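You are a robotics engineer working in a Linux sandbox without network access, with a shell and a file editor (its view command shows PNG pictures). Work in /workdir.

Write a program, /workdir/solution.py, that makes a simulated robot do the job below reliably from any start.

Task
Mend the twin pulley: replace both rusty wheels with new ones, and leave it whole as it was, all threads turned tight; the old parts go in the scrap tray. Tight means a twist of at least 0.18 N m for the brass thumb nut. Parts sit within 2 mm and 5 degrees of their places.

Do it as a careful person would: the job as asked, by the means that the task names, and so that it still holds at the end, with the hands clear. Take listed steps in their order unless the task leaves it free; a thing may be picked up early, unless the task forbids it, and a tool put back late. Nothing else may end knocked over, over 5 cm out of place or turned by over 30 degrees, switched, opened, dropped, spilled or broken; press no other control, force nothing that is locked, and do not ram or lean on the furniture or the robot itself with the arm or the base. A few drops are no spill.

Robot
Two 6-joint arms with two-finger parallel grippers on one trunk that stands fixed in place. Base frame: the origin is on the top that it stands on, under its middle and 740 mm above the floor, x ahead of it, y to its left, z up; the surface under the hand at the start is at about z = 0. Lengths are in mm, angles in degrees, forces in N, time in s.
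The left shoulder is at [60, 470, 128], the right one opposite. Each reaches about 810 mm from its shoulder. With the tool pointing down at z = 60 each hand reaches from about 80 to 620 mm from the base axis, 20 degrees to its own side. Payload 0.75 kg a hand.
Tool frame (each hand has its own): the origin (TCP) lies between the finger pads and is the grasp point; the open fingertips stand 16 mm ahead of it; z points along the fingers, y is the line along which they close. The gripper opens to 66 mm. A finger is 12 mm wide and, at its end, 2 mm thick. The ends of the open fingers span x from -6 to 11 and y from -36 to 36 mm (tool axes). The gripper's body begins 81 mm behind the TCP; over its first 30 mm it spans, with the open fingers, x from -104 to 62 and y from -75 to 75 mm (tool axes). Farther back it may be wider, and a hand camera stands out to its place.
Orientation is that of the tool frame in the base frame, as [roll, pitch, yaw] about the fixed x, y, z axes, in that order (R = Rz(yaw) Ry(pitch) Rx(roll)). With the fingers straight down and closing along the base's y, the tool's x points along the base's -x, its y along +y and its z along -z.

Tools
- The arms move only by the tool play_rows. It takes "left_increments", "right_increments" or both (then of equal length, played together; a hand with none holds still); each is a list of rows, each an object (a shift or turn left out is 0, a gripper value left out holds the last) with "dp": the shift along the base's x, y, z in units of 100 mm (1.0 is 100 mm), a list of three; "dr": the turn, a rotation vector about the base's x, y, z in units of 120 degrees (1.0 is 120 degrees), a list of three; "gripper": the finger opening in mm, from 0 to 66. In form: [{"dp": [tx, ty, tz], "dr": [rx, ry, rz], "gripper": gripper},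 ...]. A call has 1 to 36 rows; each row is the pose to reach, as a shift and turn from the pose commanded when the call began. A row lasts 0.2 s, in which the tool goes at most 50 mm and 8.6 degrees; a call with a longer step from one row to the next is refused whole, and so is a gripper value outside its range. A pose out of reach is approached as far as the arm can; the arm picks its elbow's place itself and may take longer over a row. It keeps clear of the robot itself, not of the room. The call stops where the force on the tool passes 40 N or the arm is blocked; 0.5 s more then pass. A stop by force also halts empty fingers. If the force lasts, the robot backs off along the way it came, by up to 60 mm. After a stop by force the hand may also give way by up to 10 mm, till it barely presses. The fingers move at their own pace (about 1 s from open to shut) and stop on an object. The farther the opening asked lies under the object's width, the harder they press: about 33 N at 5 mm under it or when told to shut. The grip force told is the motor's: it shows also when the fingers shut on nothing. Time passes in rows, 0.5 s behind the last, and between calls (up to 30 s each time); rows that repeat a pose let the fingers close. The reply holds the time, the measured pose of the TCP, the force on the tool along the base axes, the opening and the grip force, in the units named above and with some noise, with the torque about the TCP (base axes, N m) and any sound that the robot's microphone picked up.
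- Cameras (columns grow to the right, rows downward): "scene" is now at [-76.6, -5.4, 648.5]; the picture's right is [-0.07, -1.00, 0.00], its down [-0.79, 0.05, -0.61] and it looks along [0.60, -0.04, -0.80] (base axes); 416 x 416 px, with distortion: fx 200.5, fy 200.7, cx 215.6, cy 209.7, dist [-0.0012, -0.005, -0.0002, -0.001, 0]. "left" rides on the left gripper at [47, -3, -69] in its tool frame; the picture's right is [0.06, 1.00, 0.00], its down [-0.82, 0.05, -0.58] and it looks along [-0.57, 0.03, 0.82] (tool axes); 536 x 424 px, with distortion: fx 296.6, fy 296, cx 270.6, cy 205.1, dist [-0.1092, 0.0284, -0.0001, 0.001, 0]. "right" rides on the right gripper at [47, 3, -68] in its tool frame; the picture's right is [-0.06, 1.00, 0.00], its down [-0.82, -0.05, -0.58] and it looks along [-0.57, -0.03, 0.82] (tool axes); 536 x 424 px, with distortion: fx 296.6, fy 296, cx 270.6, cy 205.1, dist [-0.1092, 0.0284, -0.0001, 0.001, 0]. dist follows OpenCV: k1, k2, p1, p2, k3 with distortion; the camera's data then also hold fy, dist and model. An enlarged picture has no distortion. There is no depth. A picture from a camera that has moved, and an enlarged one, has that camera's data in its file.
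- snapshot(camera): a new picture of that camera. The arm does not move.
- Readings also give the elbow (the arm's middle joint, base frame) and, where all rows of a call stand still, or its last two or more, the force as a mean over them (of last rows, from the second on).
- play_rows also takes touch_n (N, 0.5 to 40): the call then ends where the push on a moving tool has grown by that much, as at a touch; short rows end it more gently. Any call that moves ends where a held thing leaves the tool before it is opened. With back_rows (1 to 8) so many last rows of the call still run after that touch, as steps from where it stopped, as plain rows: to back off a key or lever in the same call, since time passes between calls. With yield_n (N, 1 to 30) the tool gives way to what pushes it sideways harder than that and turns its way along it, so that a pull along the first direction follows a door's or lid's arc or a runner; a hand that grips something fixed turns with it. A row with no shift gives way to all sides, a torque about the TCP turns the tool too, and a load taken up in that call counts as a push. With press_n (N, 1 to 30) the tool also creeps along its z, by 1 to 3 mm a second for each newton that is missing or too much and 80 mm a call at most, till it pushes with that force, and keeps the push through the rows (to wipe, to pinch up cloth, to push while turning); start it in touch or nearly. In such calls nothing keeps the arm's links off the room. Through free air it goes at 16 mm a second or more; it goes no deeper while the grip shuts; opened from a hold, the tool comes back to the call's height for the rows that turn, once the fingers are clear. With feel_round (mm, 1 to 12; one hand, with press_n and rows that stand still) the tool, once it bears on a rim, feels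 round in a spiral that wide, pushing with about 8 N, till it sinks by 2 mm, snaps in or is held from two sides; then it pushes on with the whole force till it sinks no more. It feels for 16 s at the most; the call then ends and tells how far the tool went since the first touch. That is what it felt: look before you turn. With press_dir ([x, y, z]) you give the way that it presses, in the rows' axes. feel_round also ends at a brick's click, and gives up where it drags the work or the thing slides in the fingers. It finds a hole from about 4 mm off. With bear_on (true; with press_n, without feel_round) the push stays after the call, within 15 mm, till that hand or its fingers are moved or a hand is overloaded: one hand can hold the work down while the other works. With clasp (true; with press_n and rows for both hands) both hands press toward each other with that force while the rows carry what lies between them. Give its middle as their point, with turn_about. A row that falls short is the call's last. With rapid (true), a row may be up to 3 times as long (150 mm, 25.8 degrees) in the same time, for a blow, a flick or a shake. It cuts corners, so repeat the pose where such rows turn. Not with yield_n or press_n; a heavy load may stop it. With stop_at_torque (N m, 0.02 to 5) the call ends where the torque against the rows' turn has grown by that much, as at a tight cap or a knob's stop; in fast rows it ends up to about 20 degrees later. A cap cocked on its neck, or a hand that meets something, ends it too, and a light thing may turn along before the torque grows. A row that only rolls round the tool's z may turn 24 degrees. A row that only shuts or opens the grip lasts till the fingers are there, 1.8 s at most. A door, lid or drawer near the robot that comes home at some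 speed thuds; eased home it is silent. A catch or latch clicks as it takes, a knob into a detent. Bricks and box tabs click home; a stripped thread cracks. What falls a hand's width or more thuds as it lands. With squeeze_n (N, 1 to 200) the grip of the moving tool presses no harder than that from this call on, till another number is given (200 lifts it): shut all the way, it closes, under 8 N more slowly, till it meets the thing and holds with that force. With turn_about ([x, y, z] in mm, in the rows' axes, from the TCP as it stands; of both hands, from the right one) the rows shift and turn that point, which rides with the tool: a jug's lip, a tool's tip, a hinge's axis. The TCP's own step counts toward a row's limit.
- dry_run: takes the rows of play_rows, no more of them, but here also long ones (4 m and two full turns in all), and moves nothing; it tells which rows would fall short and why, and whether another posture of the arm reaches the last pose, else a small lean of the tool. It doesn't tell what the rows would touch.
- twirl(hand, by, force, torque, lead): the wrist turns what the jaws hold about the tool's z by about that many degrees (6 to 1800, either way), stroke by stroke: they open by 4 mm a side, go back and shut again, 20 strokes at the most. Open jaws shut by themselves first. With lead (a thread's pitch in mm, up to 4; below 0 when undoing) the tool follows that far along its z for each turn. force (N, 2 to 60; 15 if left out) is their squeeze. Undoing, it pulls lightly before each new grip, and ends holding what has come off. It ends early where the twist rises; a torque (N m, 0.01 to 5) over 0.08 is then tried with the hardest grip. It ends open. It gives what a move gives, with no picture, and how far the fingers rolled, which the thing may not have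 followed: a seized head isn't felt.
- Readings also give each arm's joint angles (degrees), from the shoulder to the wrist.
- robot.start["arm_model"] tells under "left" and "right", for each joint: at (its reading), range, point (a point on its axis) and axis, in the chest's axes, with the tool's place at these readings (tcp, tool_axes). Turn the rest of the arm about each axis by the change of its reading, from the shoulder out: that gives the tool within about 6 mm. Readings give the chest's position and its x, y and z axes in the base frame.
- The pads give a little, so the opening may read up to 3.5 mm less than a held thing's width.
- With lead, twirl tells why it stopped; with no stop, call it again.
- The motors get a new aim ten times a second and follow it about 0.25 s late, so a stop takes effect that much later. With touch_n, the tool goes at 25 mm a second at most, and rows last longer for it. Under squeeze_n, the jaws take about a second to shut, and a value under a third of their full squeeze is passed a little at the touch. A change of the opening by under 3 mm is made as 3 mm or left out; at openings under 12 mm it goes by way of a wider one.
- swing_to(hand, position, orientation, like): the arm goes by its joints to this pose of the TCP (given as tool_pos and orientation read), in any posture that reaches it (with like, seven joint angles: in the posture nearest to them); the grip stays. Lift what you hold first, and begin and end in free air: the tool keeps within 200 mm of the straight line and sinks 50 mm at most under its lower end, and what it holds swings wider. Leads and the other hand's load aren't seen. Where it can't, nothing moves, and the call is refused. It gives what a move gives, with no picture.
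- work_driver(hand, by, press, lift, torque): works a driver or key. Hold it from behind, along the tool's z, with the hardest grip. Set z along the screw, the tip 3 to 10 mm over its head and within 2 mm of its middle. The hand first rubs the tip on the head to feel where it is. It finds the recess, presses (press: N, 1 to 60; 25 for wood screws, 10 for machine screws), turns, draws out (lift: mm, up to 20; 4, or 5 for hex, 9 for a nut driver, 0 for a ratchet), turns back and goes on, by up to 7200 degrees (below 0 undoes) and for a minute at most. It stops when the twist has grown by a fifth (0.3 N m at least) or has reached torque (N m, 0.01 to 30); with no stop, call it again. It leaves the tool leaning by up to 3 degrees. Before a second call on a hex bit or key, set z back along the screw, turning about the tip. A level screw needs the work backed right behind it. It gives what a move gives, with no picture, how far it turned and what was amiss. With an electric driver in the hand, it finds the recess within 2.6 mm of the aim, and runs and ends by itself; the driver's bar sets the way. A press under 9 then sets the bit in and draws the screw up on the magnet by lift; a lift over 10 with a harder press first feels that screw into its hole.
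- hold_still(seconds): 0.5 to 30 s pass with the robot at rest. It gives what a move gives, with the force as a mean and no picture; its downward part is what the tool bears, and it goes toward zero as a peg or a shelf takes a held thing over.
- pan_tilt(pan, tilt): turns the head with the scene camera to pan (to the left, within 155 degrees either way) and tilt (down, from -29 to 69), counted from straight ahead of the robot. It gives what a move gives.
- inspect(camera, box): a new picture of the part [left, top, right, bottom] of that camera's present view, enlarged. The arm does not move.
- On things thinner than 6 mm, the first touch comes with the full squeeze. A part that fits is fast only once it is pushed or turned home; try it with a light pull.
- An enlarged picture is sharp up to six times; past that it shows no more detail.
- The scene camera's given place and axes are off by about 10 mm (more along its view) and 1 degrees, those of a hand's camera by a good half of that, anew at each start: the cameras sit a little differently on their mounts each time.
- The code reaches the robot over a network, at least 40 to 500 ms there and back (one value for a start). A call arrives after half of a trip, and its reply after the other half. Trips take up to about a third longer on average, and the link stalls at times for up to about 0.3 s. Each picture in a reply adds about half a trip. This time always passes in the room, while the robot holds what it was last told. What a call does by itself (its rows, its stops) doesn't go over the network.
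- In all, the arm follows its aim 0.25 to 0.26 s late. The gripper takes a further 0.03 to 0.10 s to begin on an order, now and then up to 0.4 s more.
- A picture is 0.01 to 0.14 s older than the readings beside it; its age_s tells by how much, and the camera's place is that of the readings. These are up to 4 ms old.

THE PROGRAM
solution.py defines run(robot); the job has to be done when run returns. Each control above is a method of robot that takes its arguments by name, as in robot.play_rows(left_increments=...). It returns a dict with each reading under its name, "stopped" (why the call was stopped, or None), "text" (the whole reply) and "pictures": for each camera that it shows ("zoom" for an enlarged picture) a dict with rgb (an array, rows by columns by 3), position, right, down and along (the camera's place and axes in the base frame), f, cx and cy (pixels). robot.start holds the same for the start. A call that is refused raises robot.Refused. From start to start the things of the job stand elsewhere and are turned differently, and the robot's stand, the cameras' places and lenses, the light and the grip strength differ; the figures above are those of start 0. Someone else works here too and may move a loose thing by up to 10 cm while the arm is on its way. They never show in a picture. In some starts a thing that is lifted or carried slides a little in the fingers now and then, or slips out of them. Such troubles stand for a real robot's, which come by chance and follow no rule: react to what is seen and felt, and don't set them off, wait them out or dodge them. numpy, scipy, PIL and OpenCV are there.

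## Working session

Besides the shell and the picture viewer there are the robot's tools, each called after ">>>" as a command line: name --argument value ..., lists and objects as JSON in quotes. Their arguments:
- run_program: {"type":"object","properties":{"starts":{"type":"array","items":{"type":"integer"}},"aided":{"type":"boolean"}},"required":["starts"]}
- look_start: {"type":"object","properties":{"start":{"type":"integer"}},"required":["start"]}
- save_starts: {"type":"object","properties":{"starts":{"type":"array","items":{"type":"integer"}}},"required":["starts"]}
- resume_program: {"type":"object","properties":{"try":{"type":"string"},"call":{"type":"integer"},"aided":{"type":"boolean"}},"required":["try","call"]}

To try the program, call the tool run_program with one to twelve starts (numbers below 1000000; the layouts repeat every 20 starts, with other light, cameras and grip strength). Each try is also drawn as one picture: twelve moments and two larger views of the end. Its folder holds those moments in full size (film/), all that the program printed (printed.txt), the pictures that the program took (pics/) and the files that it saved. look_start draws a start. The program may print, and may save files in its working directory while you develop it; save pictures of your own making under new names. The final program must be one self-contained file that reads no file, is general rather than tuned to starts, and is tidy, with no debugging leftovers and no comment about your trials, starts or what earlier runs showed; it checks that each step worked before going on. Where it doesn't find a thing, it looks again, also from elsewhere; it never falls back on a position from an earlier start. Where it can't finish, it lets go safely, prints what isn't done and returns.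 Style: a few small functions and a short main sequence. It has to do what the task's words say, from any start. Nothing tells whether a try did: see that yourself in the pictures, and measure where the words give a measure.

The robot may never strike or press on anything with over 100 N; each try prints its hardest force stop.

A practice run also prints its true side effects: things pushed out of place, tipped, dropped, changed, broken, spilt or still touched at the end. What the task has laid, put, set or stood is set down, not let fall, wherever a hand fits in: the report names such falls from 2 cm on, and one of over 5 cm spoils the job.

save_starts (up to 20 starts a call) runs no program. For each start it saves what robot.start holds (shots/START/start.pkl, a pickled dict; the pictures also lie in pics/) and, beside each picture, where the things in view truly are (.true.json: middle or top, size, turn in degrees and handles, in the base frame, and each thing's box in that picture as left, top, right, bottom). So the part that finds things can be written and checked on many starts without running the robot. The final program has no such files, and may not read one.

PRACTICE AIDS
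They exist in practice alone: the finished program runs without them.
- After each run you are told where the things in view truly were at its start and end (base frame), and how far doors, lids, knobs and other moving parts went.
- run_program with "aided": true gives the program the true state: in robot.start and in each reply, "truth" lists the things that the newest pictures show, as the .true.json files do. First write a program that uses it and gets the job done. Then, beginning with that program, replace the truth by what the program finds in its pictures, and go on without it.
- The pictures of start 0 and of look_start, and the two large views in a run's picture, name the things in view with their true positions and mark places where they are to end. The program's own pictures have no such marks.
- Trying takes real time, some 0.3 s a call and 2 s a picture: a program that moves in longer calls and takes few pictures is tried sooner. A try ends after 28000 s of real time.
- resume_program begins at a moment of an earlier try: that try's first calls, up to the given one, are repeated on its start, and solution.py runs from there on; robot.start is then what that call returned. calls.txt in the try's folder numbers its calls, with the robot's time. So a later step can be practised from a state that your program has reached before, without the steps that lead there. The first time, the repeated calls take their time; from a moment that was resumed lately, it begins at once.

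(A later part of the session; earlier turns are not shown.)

```bash
cd /workdir; cat src/d_bench.py
```

```text
# ---------------------------------------------------------------- the bench and what lies on it

PANS, LEANS, MAST_RADIUS = (0, -20, 20), (-42, 38), 35.0
BODY = [(x, side * y, -81) for x, y in ((-104, 30), (-70, 50), (-35, 75), (35, 75), (62, 30)) for side in (-1, 1)]


@dataclass(eq=False)
class Part:
    """A thing to handle.  Its place is the middle of its underside; seat is that point in the pulley's frame.
    Its state is seated, held, loose, scrapped, lost, or fallen (found again, and perhaps leaning on something).
    Setbacks counts the troubles with it since it was last taken."""
    name: str
    shape: Shape
    seat: tuple = None
    red: bool = False
    place: np.ndarray = None
    state: str = "loose"
    setbacks: int = 0

    @property
    def opening(self):
        return min(WIDE_OPEN, self.shape.size[1] + (11 if self.state == "fallen" else 17))

    @property
    def middle(self):
        return apply(self.place, (0, 0, self.shape.size[2] / 2))

    @property
    def elusive(self):
        """Whether a search for it has to make do with a poor match."""
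        return self.setbacks > 1

    def squared(self, facing):
        """Its pose once fingers that face this way have shut on it."""
        return self.shape.posed(self.middle, facing, pitch_of(self.place, facing))

    def grasp(self, facing, lean=0):
        """The tool's pose for holding it in the middle of the pads; the cover is held clear of a brass tab."""
        seated = self.state == "seated"
        along, ahead, depth = {COVER: (-25, 0, 2), COLLAR: (0, 3.7, 2), NUT: (0, 2 if seated else 3, 2.5),
                               WHEEL: (0, 3, 1 if seated else 4), TRAY: (0, 0, 0)}[self.shape]
        spot = apply(self.squared(facing), (along, 0, self.shape.size[2] / 2))
        return leaning(spot, facing, lean) @ pointing_down((ahead, 0, TIP - depth - tilt_of(self.place) / 25))

    def lookout(self, facing):
        """The tool's pose at travelling height from which the hand camera sees all of it."""
        lost = self.state == "lost"
        ahead, height = min(-20 * lost, 20 - self.shape.size[0] / 2), HOVER + 25 * (lost or self.shape is TRAY)
        return upright((*self.place[:2, 3], 0), facing) @ pointing_down((ahead, 0, height))

    def doubts(self, guess):
        """How far from a guess a look may find it: the doubt, span, turns, scales and tries of a search."""
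        yaws, turn = ((0,), 0.1) if self.shape.round else (range(-15, 16, 5), 15)
        if on_edge(guess):
            return (3, 10, 10, 12, 2, 0.1), 35, [(yaw, 0, 0) for yaw in (-12, 0, 12)], (1,), 3
        if self.state != "lost":
            doubt = (25, 25, 10, 8, 8, turn) if self.state == "fallen" else (25, 25, 5, 1, 1, turn)
            return doubt, 70, [(0, 0, yaw) for yaw in yaws], (0.95, 1, 1.05), 3
        leans = [(0, 0)] + [by * heading(way) for by in (16, 33, 50) for way in range(0, 360, 45)]
        turns = [(*lean, 2.5 * yaw) for lean in leans for yaw in yaws]
        return (60, 60, 30, 15, 15, 3 * turn), 100, turns, (1, 0.91, 0.82, 0.74), 16


class Bench:
    """What is known of the table: the pulley, the tray, the parts, and where there is room."""

    def __init__(self, robot):
        self.robot, self.parts = robot, []
        self.room_high = norm(Plan.GRID * np.where(Plan.GRID[..., :1] < 0, (0, 1), 1), axis=-1) - MAST_RADIUS
        self.hands = [Hand(robot, name, self.room_high) for name in ("left", "right")]
        self.pulley = self.tray = self.room_low = self.first_plan = None
        self.scene_error = np.eye(4)

    def rest(self, but=None):
        """Take the hands up and aside."""
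        for hand in self.hands:
            home = pointing_down((280, hand.side * 430, 270))
            if hand is not but and norm(hand.tool[:3, 3] - home[:3, 3]) > 50:
                hand.rise()
                hand.move(home)

    def seat(self, part, yaw=90):
        return self.pulley @ upright(part.seat, yaw)

    def travel(self, hand, goal, opening=None):
        """Take one hand to a pose over the table, or as near as it reaches, with the other out of its way."""
        wrist = apply(goal, WRIST)[:2]
        short = heading(hand.bearing(wrist)) * min(0, REACH + 10 - hand.distance(wrist))
        self.rest(but=hand)
        hand.rise()
        hand.move(pose((*short, 0)) @ goal, opening=None if hand.part else opening)

    def survey(self, pan=0):
        """A map of the table from enlarged pictures of the scene camera."""
        self.rest()
        self.robot.pan_tilt(pan=pan, tilt=58)
        size = np.tile(self.robot.start["pictures"]["scene"]["rgb"].shape[1::-1], 2)
        boxes = [np.int32((u, v, u + 0.34, v + 0.31) * size).tolist() for u in (0, 0.33, 0.66) for v in (0.33, 0.63)]
        views = [View(self.robot.inspect(camera="scene", box=box)["pictures"]["zoom"]) for box in boxes]
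        for view in views:
            view.T = inv(self.scene_error) @ view.T
        return Plan(views)

    def overlook(self, hand, xy):
        """A map of the table round a point, from high above it with a hand's camera."""
        shoulder, out = (*(hand.shoulder + hand.shift[:2]), 0), np.clip(hand.distance(xy) - 50, 220, 450)
        self.travel(hand, upright(shoulder, hand.bearing(xy)) @ pointing_down((out, 0, 270)), WIDE_OPEN)
        return Plan([hand.look()])

    def map_room(self, plan):
        """Distances to all else on the table, for the fingers, and to tall things, for the gripper's body."""
        def distance_to(mask):
            outside, inside = (cv2.distanceTransform(np.uint8(m), cv2.DIST_L2, 5) for m in (mask == 0, mask != 0))
            return (outside - inside) * Plan.CELL

        apart = self.gap(Plan.GRID) > 22
        other = np.uint8(((plan.filled > 0.5) | ~plan.seen) & apart)
        self.room_low = distance_to(cv2.morphologyEx(other, cv2.MORPH_OPEN, np.ones((3, 3), np.uint8)))
        tall = (self.room_low < -30) | np.any([hand.distance(Plan.GRID) < 70 for hand in self.hands], axis=0)
        self.room_high[:] = np.minimum(self.room_high, distance_to(tall))
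        self.first_plan, plan.seen = plan, plan.seen & apart

    def others(self, but):
        """The tray and the parts, as far as they lie at known places."""
        things = (self.tray, *self.parts) if self.tray else self.parts
        return [thing for thing in things if thing is not but and thing.state not in ("held", "lost")]

    def twins(self, part):
        return [thing for thing in self.others(part) if thing.shape is part.shape]

    def gap(self, xy, but=None, level=-np.inf):
        """How far these points lie from what the pulley, the tray and the parts have above that level."""
        gaps = [thing.shape.gap(thing.place, xy, level) for thing in self.others(but)]
        return np.min([FRAME.gap(self.pulley, xy, level), *gaps], axis=0)

    def clearance(self, xy, but=None, level=-np.inf):
        """Like gap, with all else that is on the table."""
        return np.minimum(self.room_low[Plan.cells(xy)], self.gap(xy, but, level))

    def unexplained(self, but=None, near=5, near_tall=50):
        """For the cells of a map: 0 where a hand reaches and no other known thing is near, else -1."""
        in_reach = np.any([hand.reaches(Plan.GRID, LEANING_GAIN) for hand in self.hands], axis=0)
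        return -1.0 * ((self.gap(Plan.GRID, but) < near) | (self.room_high < near_tall) | ~in_reach)

    def in_tray(self, part):
        return TRAY.gap(self.tray.place, part.middle[:2]) < -15

    def room(self, tool, opening, part):
        """How far the points round the fingers lie from all but this part, with the tool at that pose.
        To take a thing from the tray they have to be inside its walls."""
        points = apply(tool, finger_hull(opening))
        xy, z = points[:, :2], points[:, 2]
        room = self.clearance(xy, part, z + 4)
        return np.where(self.in_tray(part) & (z < 32), np.minimum(room, -5 - TRAY.gap(self.tray.place, xy)), room)

    def ease(self, hand, tool, opening, part):
        """How well a tool pose suits a hand: in reach, with room for the fingers and the body, the wrist unrolled."""
        room, body, wrist = self.room(tool, opening, part).clip(-20, 20), apply(tool, BODY), apply(tool, WRIST)[:2]
        xy, z = body[:, :2], body[:, 2]
        above = np.minimum(self.room_high[Plan.cells(xy)], self.gap(xy, part, z - 15)).clip(-10, 25)
        roll = abs(wrapped(yaw_of(tool) + 180 - hand.bearing(tool[:2, 3])))
        strain = roll / 30 + max(0, roll - 140) + max(0, 200 - hand.distance(wrist)) / 3
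        return 1.5 * room.min() + room.mean() + above.min() + above.mean() - strain - 200 * (not hand.reaches(wrist, 8))

    def approach(self, hand, part):
        """The way for the hand to face at a part and how far to lean, for the most ease and with its pads square to it.
        A part that lies face down in the open is taken leaning to the side, which is half of turning it over;
        one that is hard to find is looked at from a fresh side each time."""
        def merit(way):
            grasp = part.grasp(*way)
            askew, fresh = abs(part.place[:3, 2] @ grasp[:3, 1]), heading(way[0] + 140 * part.setbacks)[0]
            return (self.ease(hand, grasp, part.opening, part) - 60 * askew - 6 * abs(way[1]) ** 0.5
                    + 30 * fresh * (part.elusive and part.state == "lost"))

        bearing, along = hand.bearing(part.place[:2, 3]), yaw_of(self.pulley)
        if part.state == "seated":
            return min(along - 90, along + 90, key=lambda yaw: abs(wrapped(yaw - bearing))), 0
        if part.state == "loose" and part.place[2, 2] < -0.5:
            return bearing + 90 * hand.side, LEANS[1]
        yaws = np.arange(0, 360, 10) if part.shape.round else yaw_of(part.place) + np.array([0, 180])
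        leans = (0,) if part is self.tray or part.state == "held" else (0, -16, -32, 16, 32)
        return max(product(yaws, leans), key=merit)

    def facing(self, hand, part):
        return self.approach(hand, part)[0]

    def free_spot(self, part, hands, radius):
        """A clear place on the mat near the pulley, in reach of these hands and, if it can be, of no other."""
        xy = Plan.GRID
        merit = (self.clearance(xy, part) - radius).clip(None, 42) + 0.4 * self.room_high.clip(0, 100 + radius)
        merit -= 0.03 * norm(xy - self.pulley[:2, 3], axis=-1) + (30 - xy[..., 0]).clip(0)
        for hand in self.hands:
            far = hand.distance(xy)
            if hand in hands:
                merit -= 3 * (far - REACH + 12).clip(0) + 0.03 * (far - 470).clip(0) + (230 - far).clip(0)
            else:
                merit -= 0.15 * (REACH + 60 - far).clip(0, 80)
        return xy[np.unravel_index(merit.argmax(), merit.shape)]

    def hand_for(self, *points):
        """The hand that best reaches all these points of the table, else the first of them."""
        def stretch(hand):
            if all(hand.reaches(xy) for xy in points):
                return max(hand.distance(xy) for xy in points)
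            return 1000 + hand.distance(points[0]) + 1000 * (not hand.reaches(points[0], LEANING_GAIN))
        return min(self.hands, key=stretch)

    def blockers(self, hand, view, *but):
        """The parts that may hide edges from a hand's camera, as shapes with their poses in its frame."""
        seated = [(part.shape, inv(view.T) @ part.place) for part in self.parts
                  if part.state == "seated" and part not in (*but, hand.part)]
        return seated + ([(hand.part.shape, inv(hand.mount) @ hand.held)] if hand.part else [])

    def sight(self, hand, doubted=None):
        """Find where the hand truly is from how its camera sees the pulley, with its cover if that is surely on."""
        covers = [part for part in self.parts if part.shape is COVER and part.state == "seated"
                  and part not in (doubted, hand.part) and part.place[2, 3] < part.seat[2] + 1]
        shape = COVERED_FRAME if covers else FRAME
        doubt, turns, scales = (8, 8, 8, 2.5, 2.5, 2.5), [(0, 0, yaw) for yaw in (-4, 0, 4)], (0.94, 1, 1.06)
        for _ in range(2):
            view = hand.look()
            blockers = self.blockers(hand, view, *covers)
            T, agree = view.search(shape, inv(view.T) @ self.pulley, doubt, 80, turns, scales, blockers=blockers)[0]
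            if agree < 0.85:
                T, agree = view.fit(shape, T, doubt, blockers)
            trace('frame', view, shape, T, agree, self.pulley @ inv(T), view.T)  #D
            if agree > 0.55:
                hand.correct(self.pulley @ inv(T))
                view.T = hand.tool @ hand.mount
                return view
        raise Trouble(f"the {hand.name} camera does not make out the pulley")

    def sight_from_afar(self, hand):
        """Like sight, for a hand that may be a long way from where it is thought to be."""
        xy = self.pulley[:2, 3]
        near = -1.0 * (norm(Plan.GRID - xy, axis=-1) > 120)
        for seen in self.overlook(hand, xy).find(FRAME, yaw=yaw_of(self.pulley), bonus=near)[:1]:
            hand.shift[:2] += xy - seen[:2, 3]
            say('afar', xy - seen[:2, 3], yaw_of(seen))  #D
        self.sight(hand)

    def guesses(self, view, part):
        """Poses that a part may have at about its place: one that fell may lean steeply on something or stand on
        its edge, and the nut may be face down."""
        shape, xy = part.shape, part.place[:2, 3]
        guesses = [] if part.state == "lost" else [part.place]
        if part.state == "lost" or on_edge(part.place):
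            guesses.append(upright((*xy, 0), yaw_of(part.place)))
        if part.state == "lost" and shape.round and part.elusive:
            guesses.append(shape.resting((*xy, 0), yaw_of(view.T) - 90, 64))
        if part.state != "loose" and shape is NUT:
            guesses += [T @ pose((0, 0, shape.size[2]), spin([0, 180, 0])) for T in guesses if not on_edge(T)]
        if part.state == "lost" and shape.round:
            bonus = self.unexplained(but=part) - (norm(Plan.GRID - xy, axis=-1) > 80) - 0.15
            treads = Plan([view], level=0.85 * shape.size[0]).find(shape.tread(), part.red, bonus=bonus)
            guesses += [shape.resting(T[:3, 3], yaw_of(T) + 90, 90) for T in treads[:1]]
        return guesses

    def plausible(self, part, guess, seen):
        """Whether the part can lie there: borne and propped, not inside something, and not where its twin is."""
        def apart_from(twin):
            off, may_lie_on_it = (seen - twin.place)[:3, 3], part.elusive and twin.state != "seated"
            return norm(off[:2]) > radius or off[2] > height + (-5 if may_lie_on_it else 6)

        higher, steeper = {"lost": (75, 64), "fallen": (16, 25), "loose": (16, 8)}[part.state]
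        radius, height = part.shape.size[0] / 2, part.shape.size[2]
        xy, z = np.split(apply(seen, (0, 0, height / 2)), [2])
        under = z[0] - part.shape.half_height(seen)
        return (-16 < (seen - guess)[2, 3] < higher and tilt_of(inv(guess) @ seen) < steeper
                and (self.gap(xy, part, under - 14) < radius if under > 16 else under > -14)
                and (self.clearance(xy, part) < radius + 8 or not 28 < tilt_of(seen) < 80)
                and self.gap(xy, part, max(TRAY_FLOOR, under + 12)) > -5
                and all(apart_from(twin) for twin in self.twins(part)))

    def matches(self, view, part, guess, blockers):
        """The poses near a guess at which a picture shows the part, each with its merit.  A wide search for its
        face has to meet a higher bar, since much else looks like a ring from a slant."""
        shape, wide = part.shape.looks(guess), (part.state == "lost" or on_edge(part.place)) and not on_edge(guess)
        bar = (0.58 if part.elusive else 0.74) if wide else 0.55
        for T, agree in view.search(shape, inv(view.T) @ guess, *part.doubts(guess), blockers):
            seen = view.T @ T
            if agree > bar and (not wide or view.faces(shape, T, blockers)) and self.plausible(part, guess, seen):
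                yield agree - min(tilt_of(seen), 35 if wide else 90) / 300 + 0.06 * (guess[2, 2] < -0.5), seen

    def spot(self, hand, part):
        """Look for a part that is off its seat at about its place; if it is there, learn just how it lies."""
        view = hand.look()
        blockers = self.blockers(hand, view) + [(FRAME, inv(view.T) @ self.pulley)]
        for twin in self.twins(part) if part.state == "lost" and part.setbacks % 2 else ():
            paint(view.known, view.project(apply(inv(view.T) @ twin.place, 1.15 * twin.shape.edges[:, :3])))
        NOTES.append(dict(call=len(SPY.log), what='setup', shape='FRAME', T=inv(view.T) @ self.pulley, agree=0, view=view.T, blind=np.packbits(view.blind), guess=part.place, state=part.state, name=part.name, parts=[(p.name, p.state, p.place) for p in self.parts]))  #D
        fits = [fit for guess in self.guesses(view, part) for fit in self.matches(view, part, guess, blockers)]
        if not fits: say('  ~ spot', part.name, part.state, 'nothing', *([SPY.true(part.name[-6:])] if part.state == 'fallen' else []))  #D
        if fits:
            seen = max(fits, key=lambda fit: fit[0])[1]
            trace('spot ' + part.name, view, part.shape, inv(view.T) @ seen, max(f[0] for f in fits) + tilt_of(seen) / 300, seen, part.place)  #D
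            if part.state != "loose": say('   seen', seen[:3, 3], np.degrees(np.arccos(seen[2, 2].clip(-1, 1))), SPY.true(part.name[-6:]))  #D
            part.place, part.state = seen, "loose" if part.state == "loose" else "fallen"
            if part.state == "loose" or tilt_of(seen) < 5:
                part.place = part.shape.posed(part.middle, yaw_of(seen), 180 * (seen[2, 2] < 0))
            elif part.shape.round:
                part.place = part.squared(np.degrees(np.arctan2(seen[1, 2], seen[0, 2])))
        return bool(fits)

    def whereabouts(self, part, hand):
        """Places where a part may be: where it was, then what a hand's camera and the scene camera show."""
        last = part.place
        yield raised(last, part.shape.size[2] / 2 - part.middle[2]) if part.state == "loose" else last
        for make_plan in (lambda: self.overlook(hand, last[:2, 3]), self.survey, lambda: self.survey(pan=-20)):
            bonus = self.unexplained(but=part) - norm(Plan.GRID - last[:2, 3], axis=-1).clip(0, 300) / 2000
            yield from make_plan().find(part.shape, part.red, yaw_of(last), bonus)[:2]
        for y in (-70, 0, 70) if part.state == "lost" else ():
            yield upright(apply(self.pulley, (0, y, 0)), yaw_of(last))

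    def strays(self, part):
        """The point of the table, if any, where something lies that was not there at first and is no known thing."""
        between_arms = abs(Plan.GRID[..., 1]) < 385
        novelty = self.survey().novelty(self.first_plan) * between_arms + self.unexplained(part, 15, 5)
        return Plan.GRID[novelty >= max(0.35, novelty.max())][:1]

    def locate(self, part, *aims, using=None):
        """Bring a hand over a part that is off its seat, wherever it now lies, and give that hand: the one named,
        or else one that also reaches these aims.  A lost part has to be seen twice."""
        last, state = part.place, part.state
        for part.place in self.whereabouts(part, using or self.hand_for(last[:2, 3], *aims)):
            for _ in range(2 if state == "lost" else 1):
                hand = using or self.hand_for(part.place[:2, 3], *aims)
                if not hand.reaches(part.place[:2, 3], LEANING_GAIN):
                    break
                opening = WIDE_OPEN if part.state == "lost" else part.opening
                self.travel(hand, part.lookout(self.facing(hand, part)), opening)
                if not self.spot(hand, part):
                    break
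            else:
                return hand
            part.state = state = "lost" if state == "fallen" else state
        part.place, part.state = last, "loose" if part is self.tray else "lost"
        raise Trouble(f"the {part.name} is nowhere to be seen")
```

```bash
cd /workdir; cat src/e_job.py
```

```text
# ---------------------------------------------------------------- getting one's bearings

def check_cameras(bench):
    """Take the hands up and aside, and find how their cameras sit."""
    for hand in bench.hands:
        hand.move(raised(hand.tool, max(0, 270 - hand.tool[2, 3])), opening=WIDE_OPEN)
    bench.rest()
    for hand in bench.hands:
        if not hand.calibrate():
            hand.roll(35)
            raise Trouble(f"the {hand.name} camera does not make out its fingers")


def find_pulley(bench, *parts):
    """Find the pulley with the scene camera and both hands' cameras; their difference corrects the scene camera."""
    for pan in PANS:
        for bench.pulley in bench.survey(pan).find(FRAME)[:1]:
            for hand in bench.hands:
                bench.sight_from_afar(hand)
            bench.scene_error = pose((*np.mean([hand.shift[:2] for hand in bench.hands], axis=0), 0))
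            bench.pulley, bench.parts = inv(bench.scene_error) @ bench.pulley, list(parts)
            for hand in bench.hands:
                hand.shift -= bench.scene_error[:3, 3]
            for part in parts:
                part.state, part.place = "seated", bench.seat(part)
            say('pulley', bench.pulley[:2, 3], yaw_of(bench.pulley), bench.scene_error[:2, 3], [(h.shift, h.bend[3:]) for h in bench.hands])  #D
            return
    raise Trouble("the pulley is not in sight")


def find_tray_and_spares(bench, *wheels):
    """Find the scrap tray and the two new wheels, and map the free room on the mat."""
    for pan in PANS:
        plan, bench.tray = bench.survey(pan), None
        for place in plan.find(TRAY, red=True, yaw=90)[:1]:
            bench.tray = Part("scrap tray", TRAY, red=True, place=place)
            places = plan.find(WHEEL, bonus=bench.unexplained())
            say('survey', place[:2, 3], [w[:2, 3] for w in places])  #D
            if len(places) >= 2:
                for wheel, place in zip(wheels, sorted(places[:2], key=lambda T: T[1, 3])):
                    wheel.place = place
                bench.parts += wheels
                return bench.map_room(plan)
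    raise Trouble("the tray and two new wheels are not all in sight")


def go_over(bench, hand, xy, facing, opening=None):
    """Bring the hand over a point of the pulley, and find where it truly is."""
    bench.travel(hand, pointing_down((*xy, HOVER), facing), opening)
    try:
        bench.sight(hand)
    except Trouble:
        bench.sight_from_afar(hand)
        raise


def measure(bench, hand, part):
    """Measure the height at which a part sits on its pin."""
    view = bench.sight(hand, doubted=part)
    blockers = bench.blockers(hand, view, part) + [(FRAME, inv(view.T) @ bench.pulley)]
    T, agree = view.search(part.shape, inv(view.T) @ part.place, (0.1, 0.1, 6, 1, 1, 1), 30, blockers=blockers)[0]
    trace('measure ' + part.name, view, part.shape, T, agree, view.T @ T, part.place)  #D
    off = (view.T @ T - part.place)[:3, 3]
    if agree < 0.45 or norm(off[:2]) > 2:
        part.state, part.place = "lost", raised(part.place, -part.place[2, 3])
        raise Trouble(f"the {part.name} is not on its pin")
    part.place = raised(part.place, off[2])


# ---------------------------------------------------------------- handling

def grip(bench, hand, part, facing, lean=0):
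    """Lower the open fingers round a part close below them, and shut them on it."""
    def look():
        if part.state == "seated":
            bench.sight(hand)
        elif part.shape is NUT:
            bench.spot(hand, part)

    def aim():
        return part.grasp(facing, lean)

    hand.line_up(aim, look, gap=22 if part.state == "fallen" else 6, tolerance=1.2 if part.shape is NUT else 1.8)
    hand.feel((hand.tool - aim())[2, 3])
    for _ in range(2):
        miss = (aim() - hand.tool)[:3, 3]
        if norm(miss[:2]) > 1 or miss[2] > 2:
            hand.nudge(miss[:2].clip(-4, 4), down=min(0, 1.5 - miss[2]), pressing=False)
    hand.take(part, facing)


def pick(bench, part, *aims):
    """Take a part off its pin or from where it lies, with a hand that also reaches these aims if one does."""
    hand = bench.hand_for(part.place[:2, 3], *aims) if part.state == "seated" else bench.locate(part, *aims)
    facing, lean = bench.approach(hand, part)
    grasp = part.grasp(facing, lean)
    if lean: say('LEAN', part.name, part.state, facing, lean, hand.distance(part.place[:2, 3]))  #D
    if part.state == "seated":
        go_over(bench, hand, grasp[:2, 3], facing, part.opening)
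    else:
        hand.move(raised(grasp, HOVER - grasp[2, 3]), opening=part.opening)
        hand.move(raised(grasp, 26), pace=25 if part.state == "loose" else 12)
        if not bench.spot(hand, part):
            part.state = "lost"
            raise Trouble(f"the {part.name} is no longer under the hand")
    grip(bench, hand, part, facing, lean)
    part.state, part.setbacks = "held", 0
    hand.rise(9 if part.place[2, 3] > 10 else None)
    return hand


def set_down(hand, spot, facing, leeway=9.0):
    """Set the held part down on a level surface, as nearly face up as the hand can lean; tells whether it touched
    within leeway of that spot.  A part that is left leaning tips onto its face or its edge."""
    part, pitch = hand.part, hand.pitch
    pitch -= np.clip(pitch, -LEANS[1], -LEANS[0]) * (abs(pitch) < 160)
    place = part.shape.resting(spot, facing, pitch)
    hand.carry(raised(place, HOVER - TIP - spot[2]))
    hand.look()
    touch = raised(place, max(0, spot[2] - apply(place @ inv(hand.held), (0, 0, TIP))[2]))
    hand.carry(hand.above(touch, 22))
    hand.carry(hand.above(touch, 9), pace=8)
    hand.feel((hand.load - touch)[2, 3] + 12)
    say('set down', part.name, hand.load[:3, 3], touch[2, 3], pitch, tilt_of(hand.tool), hand.force)  #D
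    clear = (hand.load - touch)[2, 3] < leeway + 25 * (part.state == "lost" or tilt_of(place) > 5)
    if clear:
        part.state = "lost" if part.state == "lost" else "loose" if tilt_of(place) < 5 else "fallen"
        part.place = part.shape.resting((*hand.load[:2, 3], spot[2]), facing, 90 * round(pitch / 90 * 0.85))
        hand.release()
    hand.rise()
    return clear


def park(bench, hand, *other_hands):
    """Set the held part down on a free spot of the mat, in reach of the other hands as well.  To turn a part
    the hand needs more room, and leans to the side."""
    part, turning = hand.part, abs(hand.pitch) > 20
    for _ in range(3):
        xy = bench.free_spot(part, [hand, *other_hands], 80 if turning else part.shape.size[0] / 2)
        part.place = upright((*xy, 0), yaw_of(hand.load))
        if set_down(hand, (*xy, 0), hand.bearing(xy) + 90 * hand.side if turning else bench.facing(hand, part)):
            return
        bench.room_low = np.minimum(bench.room_low, norm(Plan.GRID - xy, axis=-1) - 40)
    raise Trouble(f"there is no clear spot for the {part.name}")


def fetch(bench, part, aim):
    """Get a part face up into a hand that reaches the point aim, by way of the mat if need be; gives that hand."""
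    for _ in range(8):
        hand = pick(bench, part, aim)
        if hand.reaches(aim, 5) and abs(hand.pitch) < 7:
            return hand
        park(bench, hand, bench.hand_for(aim))
    raise Trouble(f"no hand can bring the {part.name} to its place")


def sunk(hand, goal):
    """How far the held part has sunk over its pin from this pose on the pin's top; off the axis it counts for less."""
    off = (hand.load - goal)[:3, 3]
    return -off[2] - 2 * max(0, norm(off[:2]) - 1.5)


def enter(bench, hand, goal, depth):
    """Press the part lightly on the pin's top and slide it about until its hole has sunk by depth over the pin."""
    hand.nudge(down=(hand.load - goal)[2, 3] + 4)
    for attempt in range(9):
        bench.sight(hand)
        say('enter', (hand.load - goal)[:3, 3], hand.force)  #D
        if sunk(hand, goal) > depth:
            return True
        aside = 0.25 * max(0, attempt - 1) * heading(137.5 * attempt)
        hand.nudge(aside - (hand.load - goal)[:2, 3], down=1.5 * (attempt < 6 and hand.push < 5))
    return False


def thread(bench, hand, top, depth, facing):
    """Put the held part's hole over its pin, whose top is at that height; gives the part's pose at the top."""
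    part = hand.part
    goal = upright((*bench.seat(part)[:2, 3], top), facing)
    go_over(bench, hand, (goal @ inv(hand.held))[:2, 3], facing)
    for _ in range(3):
        hand.line_up(lambda: goal, lambda: bench.sight(hand), gap=4, tolerance=1.0)
        if enter(bench, hand, goal, depth):
            return goal
        hand.move(raised(hand.tool, 12))
    raise Trouble(f"the {part.name} does not go onto its pin")


# ---------------------------------------------------------------- the steps for wheels, collars and cover

def set_aside(bench, part):
    """Lay a part on the mat, unless it is there already, and see that it lies there."""
    if part.state != "loose":
        park(bench, pick(bench, part))
    bench.locate(part)


def scrap(bench, wheel):
    """Lay an old wheel in a free half of the tray, the far one first, and see that it lies there."""
    if wheel.state != "scrapped":
        hand = fetch(bench, wheel, bench.tray.place[:2, 3])
        bench.locate(bench.tray, using=hand)
        halves = apply(bench.tray.place, [(x, 0, TRAY_FLOOR) for x in (-40, 40)])
        spot = max(halves, key=lambda p: bench.gap(p[:2], level=p[2] + 1) + 0.05 * norm(p - bench.pulley[:3, 3]))
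        if not set_down(hand, spot, bench.facing(hand, bench.tray), leeway=18):
            raise Trouble(f"the {wheel.name} does not reach the tray's floor")
        bench.locate(wheel, using=hand)
        if not bench.in_tray(wheel):
            raise Trouble(f"the {wheel.name} is not in the tray")
        wheel.state = "scrapped"


def put_on(bench, part):
    """Slide a part down its pin, let go, and see that it sits on its seat."""
    hand = fetch(bench, part, bench.seat(part)[:2, 3])
    facing = bench.facing(hand, Part(part.name, part.shape, place=bench.seat(part), state="seated"))
    top = thread(bench, hand, STUD_TOP if part.shape is COVER else PIN_TOP, 2.0, facing)
    seat = raised(top, part.seat[2] - top[2, 3])
    for wiggle in (0, 1.5, -1.5, 0):
        hand.carry(raised(seat, 1) @ upright((0, 0, 0), wiggle), pace=5)
        hand.feel((hand.load - seat)[2, 3] + 1)
        bench.sight(hand)
        say('slid', (inv(seat) @ hand.load)[:3, 3], tilt_of(hand.load), hand.force)  #D
        if sunk(hand, top) < 1.5:
            raise Trouble(f"the {part.name} has missed its pin")
        if (hand.load - seat)[2, 3] < 3:
            break
    part.state, part.place = "seated", seat
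    hand.release()
    hand.move(raised(hand.tool, 30))
    measure(bench, hand, part)
    if (part.place - seat)[2, 3] > 1.7:
        raise Trouble(f"the {part.name} does not sit on its seat")
    part.place = seat


# ---------------------------------------------------------------- the steps for the nut

STROKE, THREAD_END, TIGHT = 320.0, 64.5, 0.18


def wind_back(bench, hand, nut, way):
    """Roll the open hand back over the nut for a stroke that way round, measure the nut's height and grip it."""
    facing = hand.bearing(nut.place[:2, 3]) - way * STROKE / 2
    hand.nudge(down=min(0, (hand.tool - nut.grasp(facing))[2, 3] - 7), pressing=False)
    hand.move(hand.above(nut.grasp(facing), 8), opening=nut.opening)
    measure(bench, hand, nut)
    say('nut height', nut.place[2, 3], SPY.true('nut'))  #D
    grip(bench, hand, nut, facing)


def comes_off(bench, hand):
    """Pull on the gripped nut, and see whether it leaves the stud."""
    hand.feel(-10, force=10)
    bench.sight(hand)
    say('pulled', hand.load[2, 3], hand.force)  #D
    if hand.load[2, 3] > THREAD_END + 2 and hand.grips:
        hand.part.state, hand.part.setbacks = "held", 0
        hand.rise()
        return True
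    hand.part.state = "seated"
    hand.release()
    return False


def unscrew(bench, nut):
    """Turn the nut off stroke by stroke, and put it down."""
    if nut.state != "seated":
        return
    hand = bench.hand_for(nut.place[:2, 3])
    go_over(bench, hand, nut.place[:2, 3], yaw_of(bench.pulley), nut.opening)
    for _ in range(14):
        wind_back(bench, hand, nut, 1)
        hand.roll(STROKE)
        if nut.place[2, 3] < THREAD_END - 3.5:
            hand.release()
        elif comes_off(bench, hand):
            return park(bench, hand)
    raise Trouble("the brass thumb nut does not come off")


def start_thread(bench, nut):
    """Set the nut on the stud, give it a first stroke and make sure that the thread has taken it."""
    xy = bench.pulley[:2, 3]
    hand = fetch(bench, nut, xy)
    thread(bench, hand, STUD_TOP, 1.2, hand.bearing(xy) + STROKE / 2)
    say('held', hand.held[:3, 3], tilt_of(hand.held), tilt_of(hand.tool))  #D
    hand.feel(3, force=4)
    hand.roll(-STROKE, pace=12)
    nut.place = upright((*xy, THREAD_END - 1))
    if comes_off(bench, hand):
        raise Trouble("the brass thumb nut does not take the thread")


def tighten(hand, idle):
    """Turn the gripped nut on in small steps until it is well tight or the fingers slip round it; gives the
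    greatest twist beyond the idle twist of the wrist's friction."""
    turned, strained, best = 0, 0, 0.0
    while turned < STROKE and strained < 15 and best < 1.8 * TIGHT:
        step = 3 if hand.twist - idle > 0.08 or best > 0.15 or turned < 6 else 12
        hand.roll(-step, pace=6)
        turned, best = turned + step, max(best, hand.twist - idle)
        strained += best > 0.15
        say('twist', turned, hand.twist - idle, hand.opening, [t['yaw'] for t in SPY.truth or [] if 'nut' in t['name']])  #D
    return best


def screw_on(bench, nut):
    """Put the nut on the stud, run it down and tighten it; a second grip has to find it tight as well."""
    if nut.state != "seated":
        start_thread(bench, nut)
    hand, idle, twists = bench.hand_for(nut.place[:2, 3]), [], []
    go_over(bench, hand, nut.place[:2, 3], yaw_of(bench.pulley), nut.opening)
    for _ in range(14):
        wind_back(bench, hand, nut, -1)
        if nut.place[2, 3] > nut.seat[2] + 2:
            hand.roll(-STROKE)
            idle.append(hand.twist)
        else:
            twists.append(tighten(hand, np.median(idle or 0.08)))
        hand.release()
        if len(twists) > 1 and min(twists[-2:]) > 1.3 * TIGHT:
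            return print(f"the brass thumb nut is tightened with {twists[-1]:.2f} N m")
    raise Trouble("the brass thumb nut does not get tight")


# ---------------------------------------------------------------- trouble, and the job

def empty(bench, hand):
    """Put down what the hand holds, and take it up.  After a slip the fingers may have caught a pin instead."""
    if hand.part and (hand.part.state == "seated" or hand.part.state == "lost"
                      and hand.tool[2, 3] < STUD_TOP + TIP and hand.feel(-8, force=12)):
        hand.release()
    hand.rise(9)
    if hand.part:
        park(bench, hand)


def draw_out(bench, hand, part):
    """Press the shut fingertips on a part in a tight spot, and draw it toward the open."""
    def openness(way):
        return bench.clearance(top[:2] + np.outer((6, 12, 24), way), part, part.middle[2] + 2).clip(None, 60).sum()

    top = part.middle + (0, 0, part.shape.half_height(part.place) + TIP)
    way = max((heading(yaw) for yaw in range(0, 360, 15)), key=openness)
    poses = [pointing_down(top, hand.bearing(top[:2]) + roll) @ pose((-3.8, 0, 0)) for roll in range(-120, 121, 15)]
    goal = max(poses, key=lambda T: bench.room(T, 0, part).min())
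    hand.move(raised(goal, HOVER - top[2]), opening=0)
    hand.move(hand.above(goal, 14), pace=12)
    hand.feel(24, force=4)
    say('draw', way, hand.tool[:3, 3], top, hand.force)  #D
    for _ in range(5):
        hand.nudge(6 * way, down=1.0 * (hand.push < 6))
        say('drawn', hand.tool[:3, 3], hand.force, SPY.true(part.name[-6:]))  #D
    hand.rise(12)
    part.state, part.place = "lost", upright((*(top[:2] + 30 * way), 0), yaw_of(part.place))


def glean(bench, part):
    """Pinch a part that has rolled up against something, however it lies, and bring it into the open."""
    for xy in bench.strays(part):
        ahead = (3, 10, -4)[part.setbacks % 3]
        poses = [leaning((*xy, 14), yaw, lean) @ pointing_down((ahead, 0, 0))
                 for yaw in range(0, 360, 10) for lean in range(-30, 31, 10)]
        hand, goal = max(product(bench.hands, poses),
                         key=lambda way: bench.ease(*way, WIDE_OPEN, part) - tilt_of(way[1]) / 5)
        say('glean', xy, hand.name, yaw_of(goal) + 180, goal[:3, 2], bench.ease(hand, goal, WIDE_OPEN, part), SPY.true(part.name[-6:]))  #D
        bench.travel(hand, raised(goal, 90), WIDE_OPEN)
        hand.move(hand.above(goal, 35), pace=12)
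        hand.feel(50)
        hand.play([np.zeros(6)], opening=0)
        say('pinched', hand.opening, hand.tool[:3, 3], hand.force)  #D
        part.state, part.place = "lost", upright((*xy, 0))
        if hand.opening > 5:
            hand.part, hand.width, hand.held = part, hand.opening, inv(pointing_down((3, 0, TIP)))
        empty(bench, hand)


def recover(bench, part):
    """Find a part that was lost, and get it to where the fingers fit round it.  It may be back on its own pin;
    an old wheel that cannot be got out of the tray again stays there."""
    if part.setbacks > 2 and not (part.state == "fallen" and bench.in_tray(part)):
        glean(bench, part)
    for _ in range(3):
        hand = bench.locate(part)
        if bench.in_tray(part):
            bench.locate(bench.tray, using=hand)
        off = (part.place - bench.seat(part))[:3, 3]
        if norm(off[:2]) < 5 and off[2] > -6 and part.place[2, 2] > 0.98:
            part.state, part.place = "seated", raised(bench.seat(part), max(0, off[2]))
        elif bench.in_tray(part) and part.red and part.setbacks > 4:
            part.state = "scrapped"
        elif bench.room(part.grasp(*bench.approach(hand, part)), part.opening, part).min() < 2 * part.setbacks - 4:
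            draw_out(bench, hand, part)
        if part.state != "lost":
            break


def persist(bench, step, *parts):
    """Do a step; after trouble, empty the hands, find what fell and try again.  Tells whether it got done."""
    for attempt in range(9):
        try:
            for hand in bench.hands if attempt else ():
                empty(bench, hand)
            for part in bench.parts:
                if part.state == "lost" or part.state == "fallen" and part.setbacks:
                    recover(bench, part)
            step(bench, *parts)
            return True
        except (Trouble, bench.robot.Refused) as trouble:
            print(trouble)
            for part in parts:
                part.setbacks += 1
            if 'nowhere' in str(trouble) and parts and parts[0].setbacks > 6: break  #D
    return False


def withdraw(bench):
    """Leave the hands empty and clear; a part that cannot be put away is lowered until it rests, and let go."""
    for hand in bench.hands:
        with suppress(Trouble, bench.robot.Refused):
            empty(bench, hand)
        with suppress(Trouble, bench.robot.Refused):
            if hand.part:
                hand.feel(hand.load[2, 3] + 10)
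                hand.release()
    with suppress(Trouble, bench.robot.Refused):
        bench.rest()


def run(robot):
    bench = Bench(robot)
    nut, cover = Part("brass thumb nut", NUT, (0, 0, 57)), Part("cover plate", COVER, (0, 0, 49))
    collars = [Part("steel collar", COLLAR, (0, y, 40)) for y in (-PIN_Y, PIN_Y)]
    old_wheels = [Part("rusty wheel", WHEEL, (0, y, 28), red=True) for y in (-PIN_Y, PIN_Y)]
    new_wheels = [Part("new wheel", WHEEL, (0, y, 28)) for y in (-PIN_Y, PIN_Y)]

    steps = [(check_cameras,), (find_pulley, nut, cover, *collars, *old_wheels), (find_tray_and_spares, *new_wheels)]
    steps += [(unscrew, nut)] + [(set_aside, part) for part in (nut, cover, *collars)]
    steps += [(scrap, wheel) for wheel in old_wheels]
    steps += [(put_on, part) for part in (*new_wheels, *collars, cover)] + [(screw_on, nut)]
    while steps and persist(bench, *steps[0]):
        steps.pop(0)
    withdraw(bench)
    for step, *parts in steps:
        print("not done:", step.__name__.replace("_", " "), ", ".join(part.name for part in parts))
```

```bash
cd /workdir; cat dev/harness.py; echo ------; cat dev/x_over.py; echo -----; cat dev/brief.py; ls runs | tail -5; ls dev | head -100
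```

```text
# ======== development harness
import pickle as _pk, time as _time
np.set_printoptions(precision=1,suppress=True,linewidth=200)
class Spy:
    def __init__(s,robot):
        s._r=robot; s.start=robot.start; s.Refused=robot.Refused; s.log=[]; s.truth=robot.start.get('truth'); s.last=robot.start
    def __getattr__(s,name):
        def call(**k):
            r=getattr(s._r,name)(**k)
            e=dict(r); e['pictures']={c:{a:b for a,b in p.items() if a!='rgb'} for c,p in r.get('pictures',{}).items()}
            s.log.append((name,k,e)); s.truth=r.get('truth',s.truth)
            if 't' in r: s.last=r
            for l in r['text'].split('\n'):
                if 'sound' in l or 'heard' in l: say('SOUND',l)
            return r
        return call
    def true(s,name): return [(t['centre'],t['tilt']) for t in s.truth or [] if name in t['name'] and 'centre' in t]
NOTES=[]; LINES=[]
_run=run
def run(robot):
    global SPY
    SPY=Spy(robot)
    try: _run(SPY)
    except Exception as e:
        import traceback; _print('CRASH',repr(e),[(f.name,f.lineno) for f in traceback.extract_tb(e.__traceback__)][2:])
    finally:
        _pk.dump(dict(start={k:v for k,v in robot.start.items() if k!='pictures'},log=SPY.log,notes=NOTES),open('log.pkl','wb'))
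        open('say.txt','w').write('\n'.join(LINES)+'\n')
def say(*a): LINES.append(f'[{len(SPY.log)}] '+' '.join(f'{x:.2f}' if isinstance(x,float) else str(x) for x in a))
_print=print
def print(*a): say('PRINT',*a); _print(f'[{len(SPY.log)}]',*a)
def trace(what,view,shape,T,agree,new,old):
    d=inv(old)@new; name=[k for k,v in globals().items() if v is shape][0]
    NOTES.append(dict(call=len(SPY.log),what=what,shape=name,T=T,agree=agree,new=new,old=old))
    say('  ~',what,round(agree,2),d[:3,3],rotvec(d[:3,:3]))
------

# artificial drops from above the pins, to practise the recovery
def print(*a):
    say('PRINT',*a)
    if 'not done' in str(a[0]) or 'tightened' in str(a[0]): _print(*a)
def toss(bench,part,xy,z,rng):
    hand=fetch(bench,part,xy)
    facing=bench.facing(hand,Part('x',part.shape,place=bench.seat(part),state='seated'))
    bench.travel(hand,pointing_down((*xy,HOVER),facing)); bench.sight(hand)
    hand.carry(upright((*xy,z),facing))
    hand.release(); hand.play([np.zeros(6)]*3)
    part.state,part.place='lost',upright((*hand.load[:2,3],0),yaw_of(hand.load))
_job=_run
def _run(robot):
    rng=np.random.default_rng(int(abs(robot.start['pictures']['scene']['position'][0])*1000)+SEED)
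    bench = Bench(robot)
    nut, cover = Part("brass thumb nut", NUT, (0, 0, 57)), Part("cover plate", COVER, (0, 0, 49))
    collars = [Part("steel collar", COLLAR, (0, y, 40)) for y in (-PIN_Y, PIN_Y)]
    old = [Part("rusty wheel", WHEEL, (0, y, 28), red=True) for y in (-PIN_Y, PIN_Y)]
    new = [Part("new wheel", WHEEL, (0, y, 28)) for y in (-PIN_Y, PIN_Y)]
    for s in [(check_cameras,), (find_pulley, nut, cover, *collars, *old), (find_tray_and_spares, *new),(unscrew,nut),(set_aside,cover)]+[(set_aside,c) for c in collars]:
        if not persist(bench,*s): return _print('FAIL early',s[0].__name__)
    P=np.array([t['centre'] for t in robot.start['truth'] if 'nut' in t['name']][0]); P[2]=0
    def trial(part,step):
        xy=bench.seat(part)[:2,3]+rng.uniform(3,28)*heading(rng.uniform(0,360)); z=rng.uniform(72,98)
        if not persist(bench,lambda b,p:toss(b,p,xy,z,rng),part): return False
        n=len(SPY.log); part.setbacks=1; bench.hands[0].robot.snapshot(camera='scene')
        where=[(list(map(int,(np.array(c)-P)@bench.pulley[:3,:3])),t) for c,t in SPY.true(part.name[-9:])]
        known=[(q.middle-bench.pulley[:3,3])@bench.pulley[:3,:3] for q in bench.twins(part)]
        where=[w for w in where if all(norm(w[0]-k)>16 for k in known)]
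        ok=persist(bench,step,part)
        after=[l for l in LINES if int(l[1:l.index(']')])>n]
        msgs=[l.split('PRINT the ')[-1] for l in after if 'PRINT' in l]
        _print(n,len(SPY.log),part.name[:5],'OK' if ok else 'FAIL',*[(*w[0],w[1]) for w in where],''.join(k[0]*sum(f' {k} ' in l for l in after) for k in ('draw','glean','LEAN','stopped')),len(msgs) or '',*[m[-12:] for m in msgs][:1])
        return ok
    plan=PLAN(old,new,collars,cover,nut)
    for what,part,step in plan:
        if not (trial(part,step) if what else persist(bench,step,part)): break
    withdraw(bench)
SEED=0
def PLAN(old,new,collars,cover,nut):
    return [(1,old[0],set_aside),(1,old[0],scrap),(1,old[1],set_aside),(1,old[1],scrap),(1,new[0],set_aside),(1,new[0],put_on),(1,new[1],set_aside),(1,new[1],put_on)]
-----
import sys,glob,re
f=glob.glob('/workdir/runs/'+sys.argv[1]+'*')[0]+'/say.txt'; lo,hi=int(sys.argv[2]),int(sys.argv[3]); allv=len(sys.argv)>4
for l in open(f):
    m=re.match(r'\[(\d+)\]',l)
    if not m or not lo<=int(m[1])<=hi: continue
    if '~ frame' in l and not allv and float(l.split()[3])>0.7: continue
    if '~ held' in l and not allv and float(l.split()[3])>0.7: continue
    l=l.replace('; the commanded pose is now the measured one','').replace(' (the readings are from after the stop)','').replace('the force on the tool passed its limit','FORCE').replace('brass thumb ','')
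    print(re.sub(r'\[ ','[',re.sub(r' +',' ',l.strip()))[:150])
030_start216
030_start217
030_start218
030_start220
030_start223
a1.py
a10.py
a11.py
a3.py
a5.py
a6.py
a7.py
a8.py
a9.py
base.pkl
base.py
brief.py
drops.py
e1.py
e2.py
e3.py
e4.py
e5.py
e6.py
final_029.py
fing.py
fing2.py
fitmodel.py
handeye.pkl
harness.py
jr.py
lib.py
m.png
m1.png
m1.py
m2.png
m2.py
mont.py
nut.py
o0.png
o1.png
o10.png
o2.png
o3.png
o4.png
o5.png
o6.png
o7.png
o8.png
o9.png
raw.py
s1.py
scenes0.png
scenes1.png
show.py
slips.py
sol_026.py
src_012
src_015
src_017
src_019
src_020
src_022
src_025
src_026
src_027a
src_027b
src_028
sub.py
t10.py
t11.py
t12.py
t2.py
t20.py
t21.py
t22.py
t23.py
t24.py
t25.py
t26.py
t3.py
t4.py
t5.py
t6.py
t7.py
t8.py
t9.py
t_scene.py
takes.py
takes2.py
v1.pkl
v2.pkl
v3.pkl
v4.pkl
vis.py
x_drop.py
x_nut.py
x_over.py
x_tight.py
x_tray.py
```

```bash
cd /workdir; diff <(cat dev/src_028/[a-z]_*.py) <(cat src/[a-z]_*.py); cat dev/t24.py; cat dev/show.py
```

```text
230a231
> 
955c956,957
<         """Poses that a part may have at about its place: one that fell may be on its edge, the nut also face down."""
---
>         """Poses that a part may have at about its place: one that fell may lean steeply on something or stand on
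>         its edge, and the nut may be face down."""
959a962,963
>         if part.state == "lost" and shape.round and part.elusive:
>             guesses.append(shape.resting((*xy, 0), yaw_of(view.T) - 90, 64))
961c965
<             guesses.append(guesses[-1] @ pose((0, 0, shape.size[2]), spin([0, 180, 0])))
---
>             guesses += [T @ pose((0, 0, shape.size[2]), spin([0, 180, 0])) for T in guesses if not on_edge(T)]
980c984
<                 and (self.clearance(xy, part) < radius + 8 or not 28 < tilt_of(seen) < 65)
---
>                 and (self.clearance(xy, part) < radius + 8 or not 28 < tilt_of(seen) < 80)
992c996
<                 yield agree - tilt_of(seen) / 300 + 0.06 * (guess[2, 2] < -0.5), seen
---
>                 yield agree - min(tilt_of(seen), 35 if wide else 90) / 300 + 0.06 * (guess[2, 2] < -0.5), seen
1009a1014,1015
>             elif part.shape.round:
>                 part.place = part.squared(np.degrees(np.arctan2(seen[1, 2], seen[0, 2])))
exec(open('/workdir/dev/t5.py').read().split("if __name__")[0])
ims=[]
for a in sys.argv[1:]:
    run,c=a.split(':'); d=[x for x in os.listdir('/workdir/runs') if x[:3]==run[:3] and x.endswith('t'+run[3:])]
    for case in cases(d,maxcall=2000):
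        if case[1]['call']==int(c):
            part,r=respot(case,'lost'); v=case[2]; T=inv(v.T)@part.place; print(a,r,apply(inv(case[3]),part.middle))
            p=v.project(apply(T,(0,0,4))).astype(int); sh=part.shape.looks(part.place)
            ims.append(overlay(v,[(v.visible(sh,T,[(FRAME,inv(v.T)@case[3])]),T,(255,0,255))],scale=2,text=a,box=(p[0]-75,p[1]-75,p[0]+75,p[1]+75)))
sheet(ims,'/workdir/dev/m.png',4)
exec(open('/workdir/dev/lib.py').read())
# show.py run cols scale calls...
R=Run(sys.argv[1]); sheet([R.show(int(c),scale=float(sys.argv[3])) for c in sys.argv[4:]],'/workdir/dev/m.png',int(sys.argv[2]))
```

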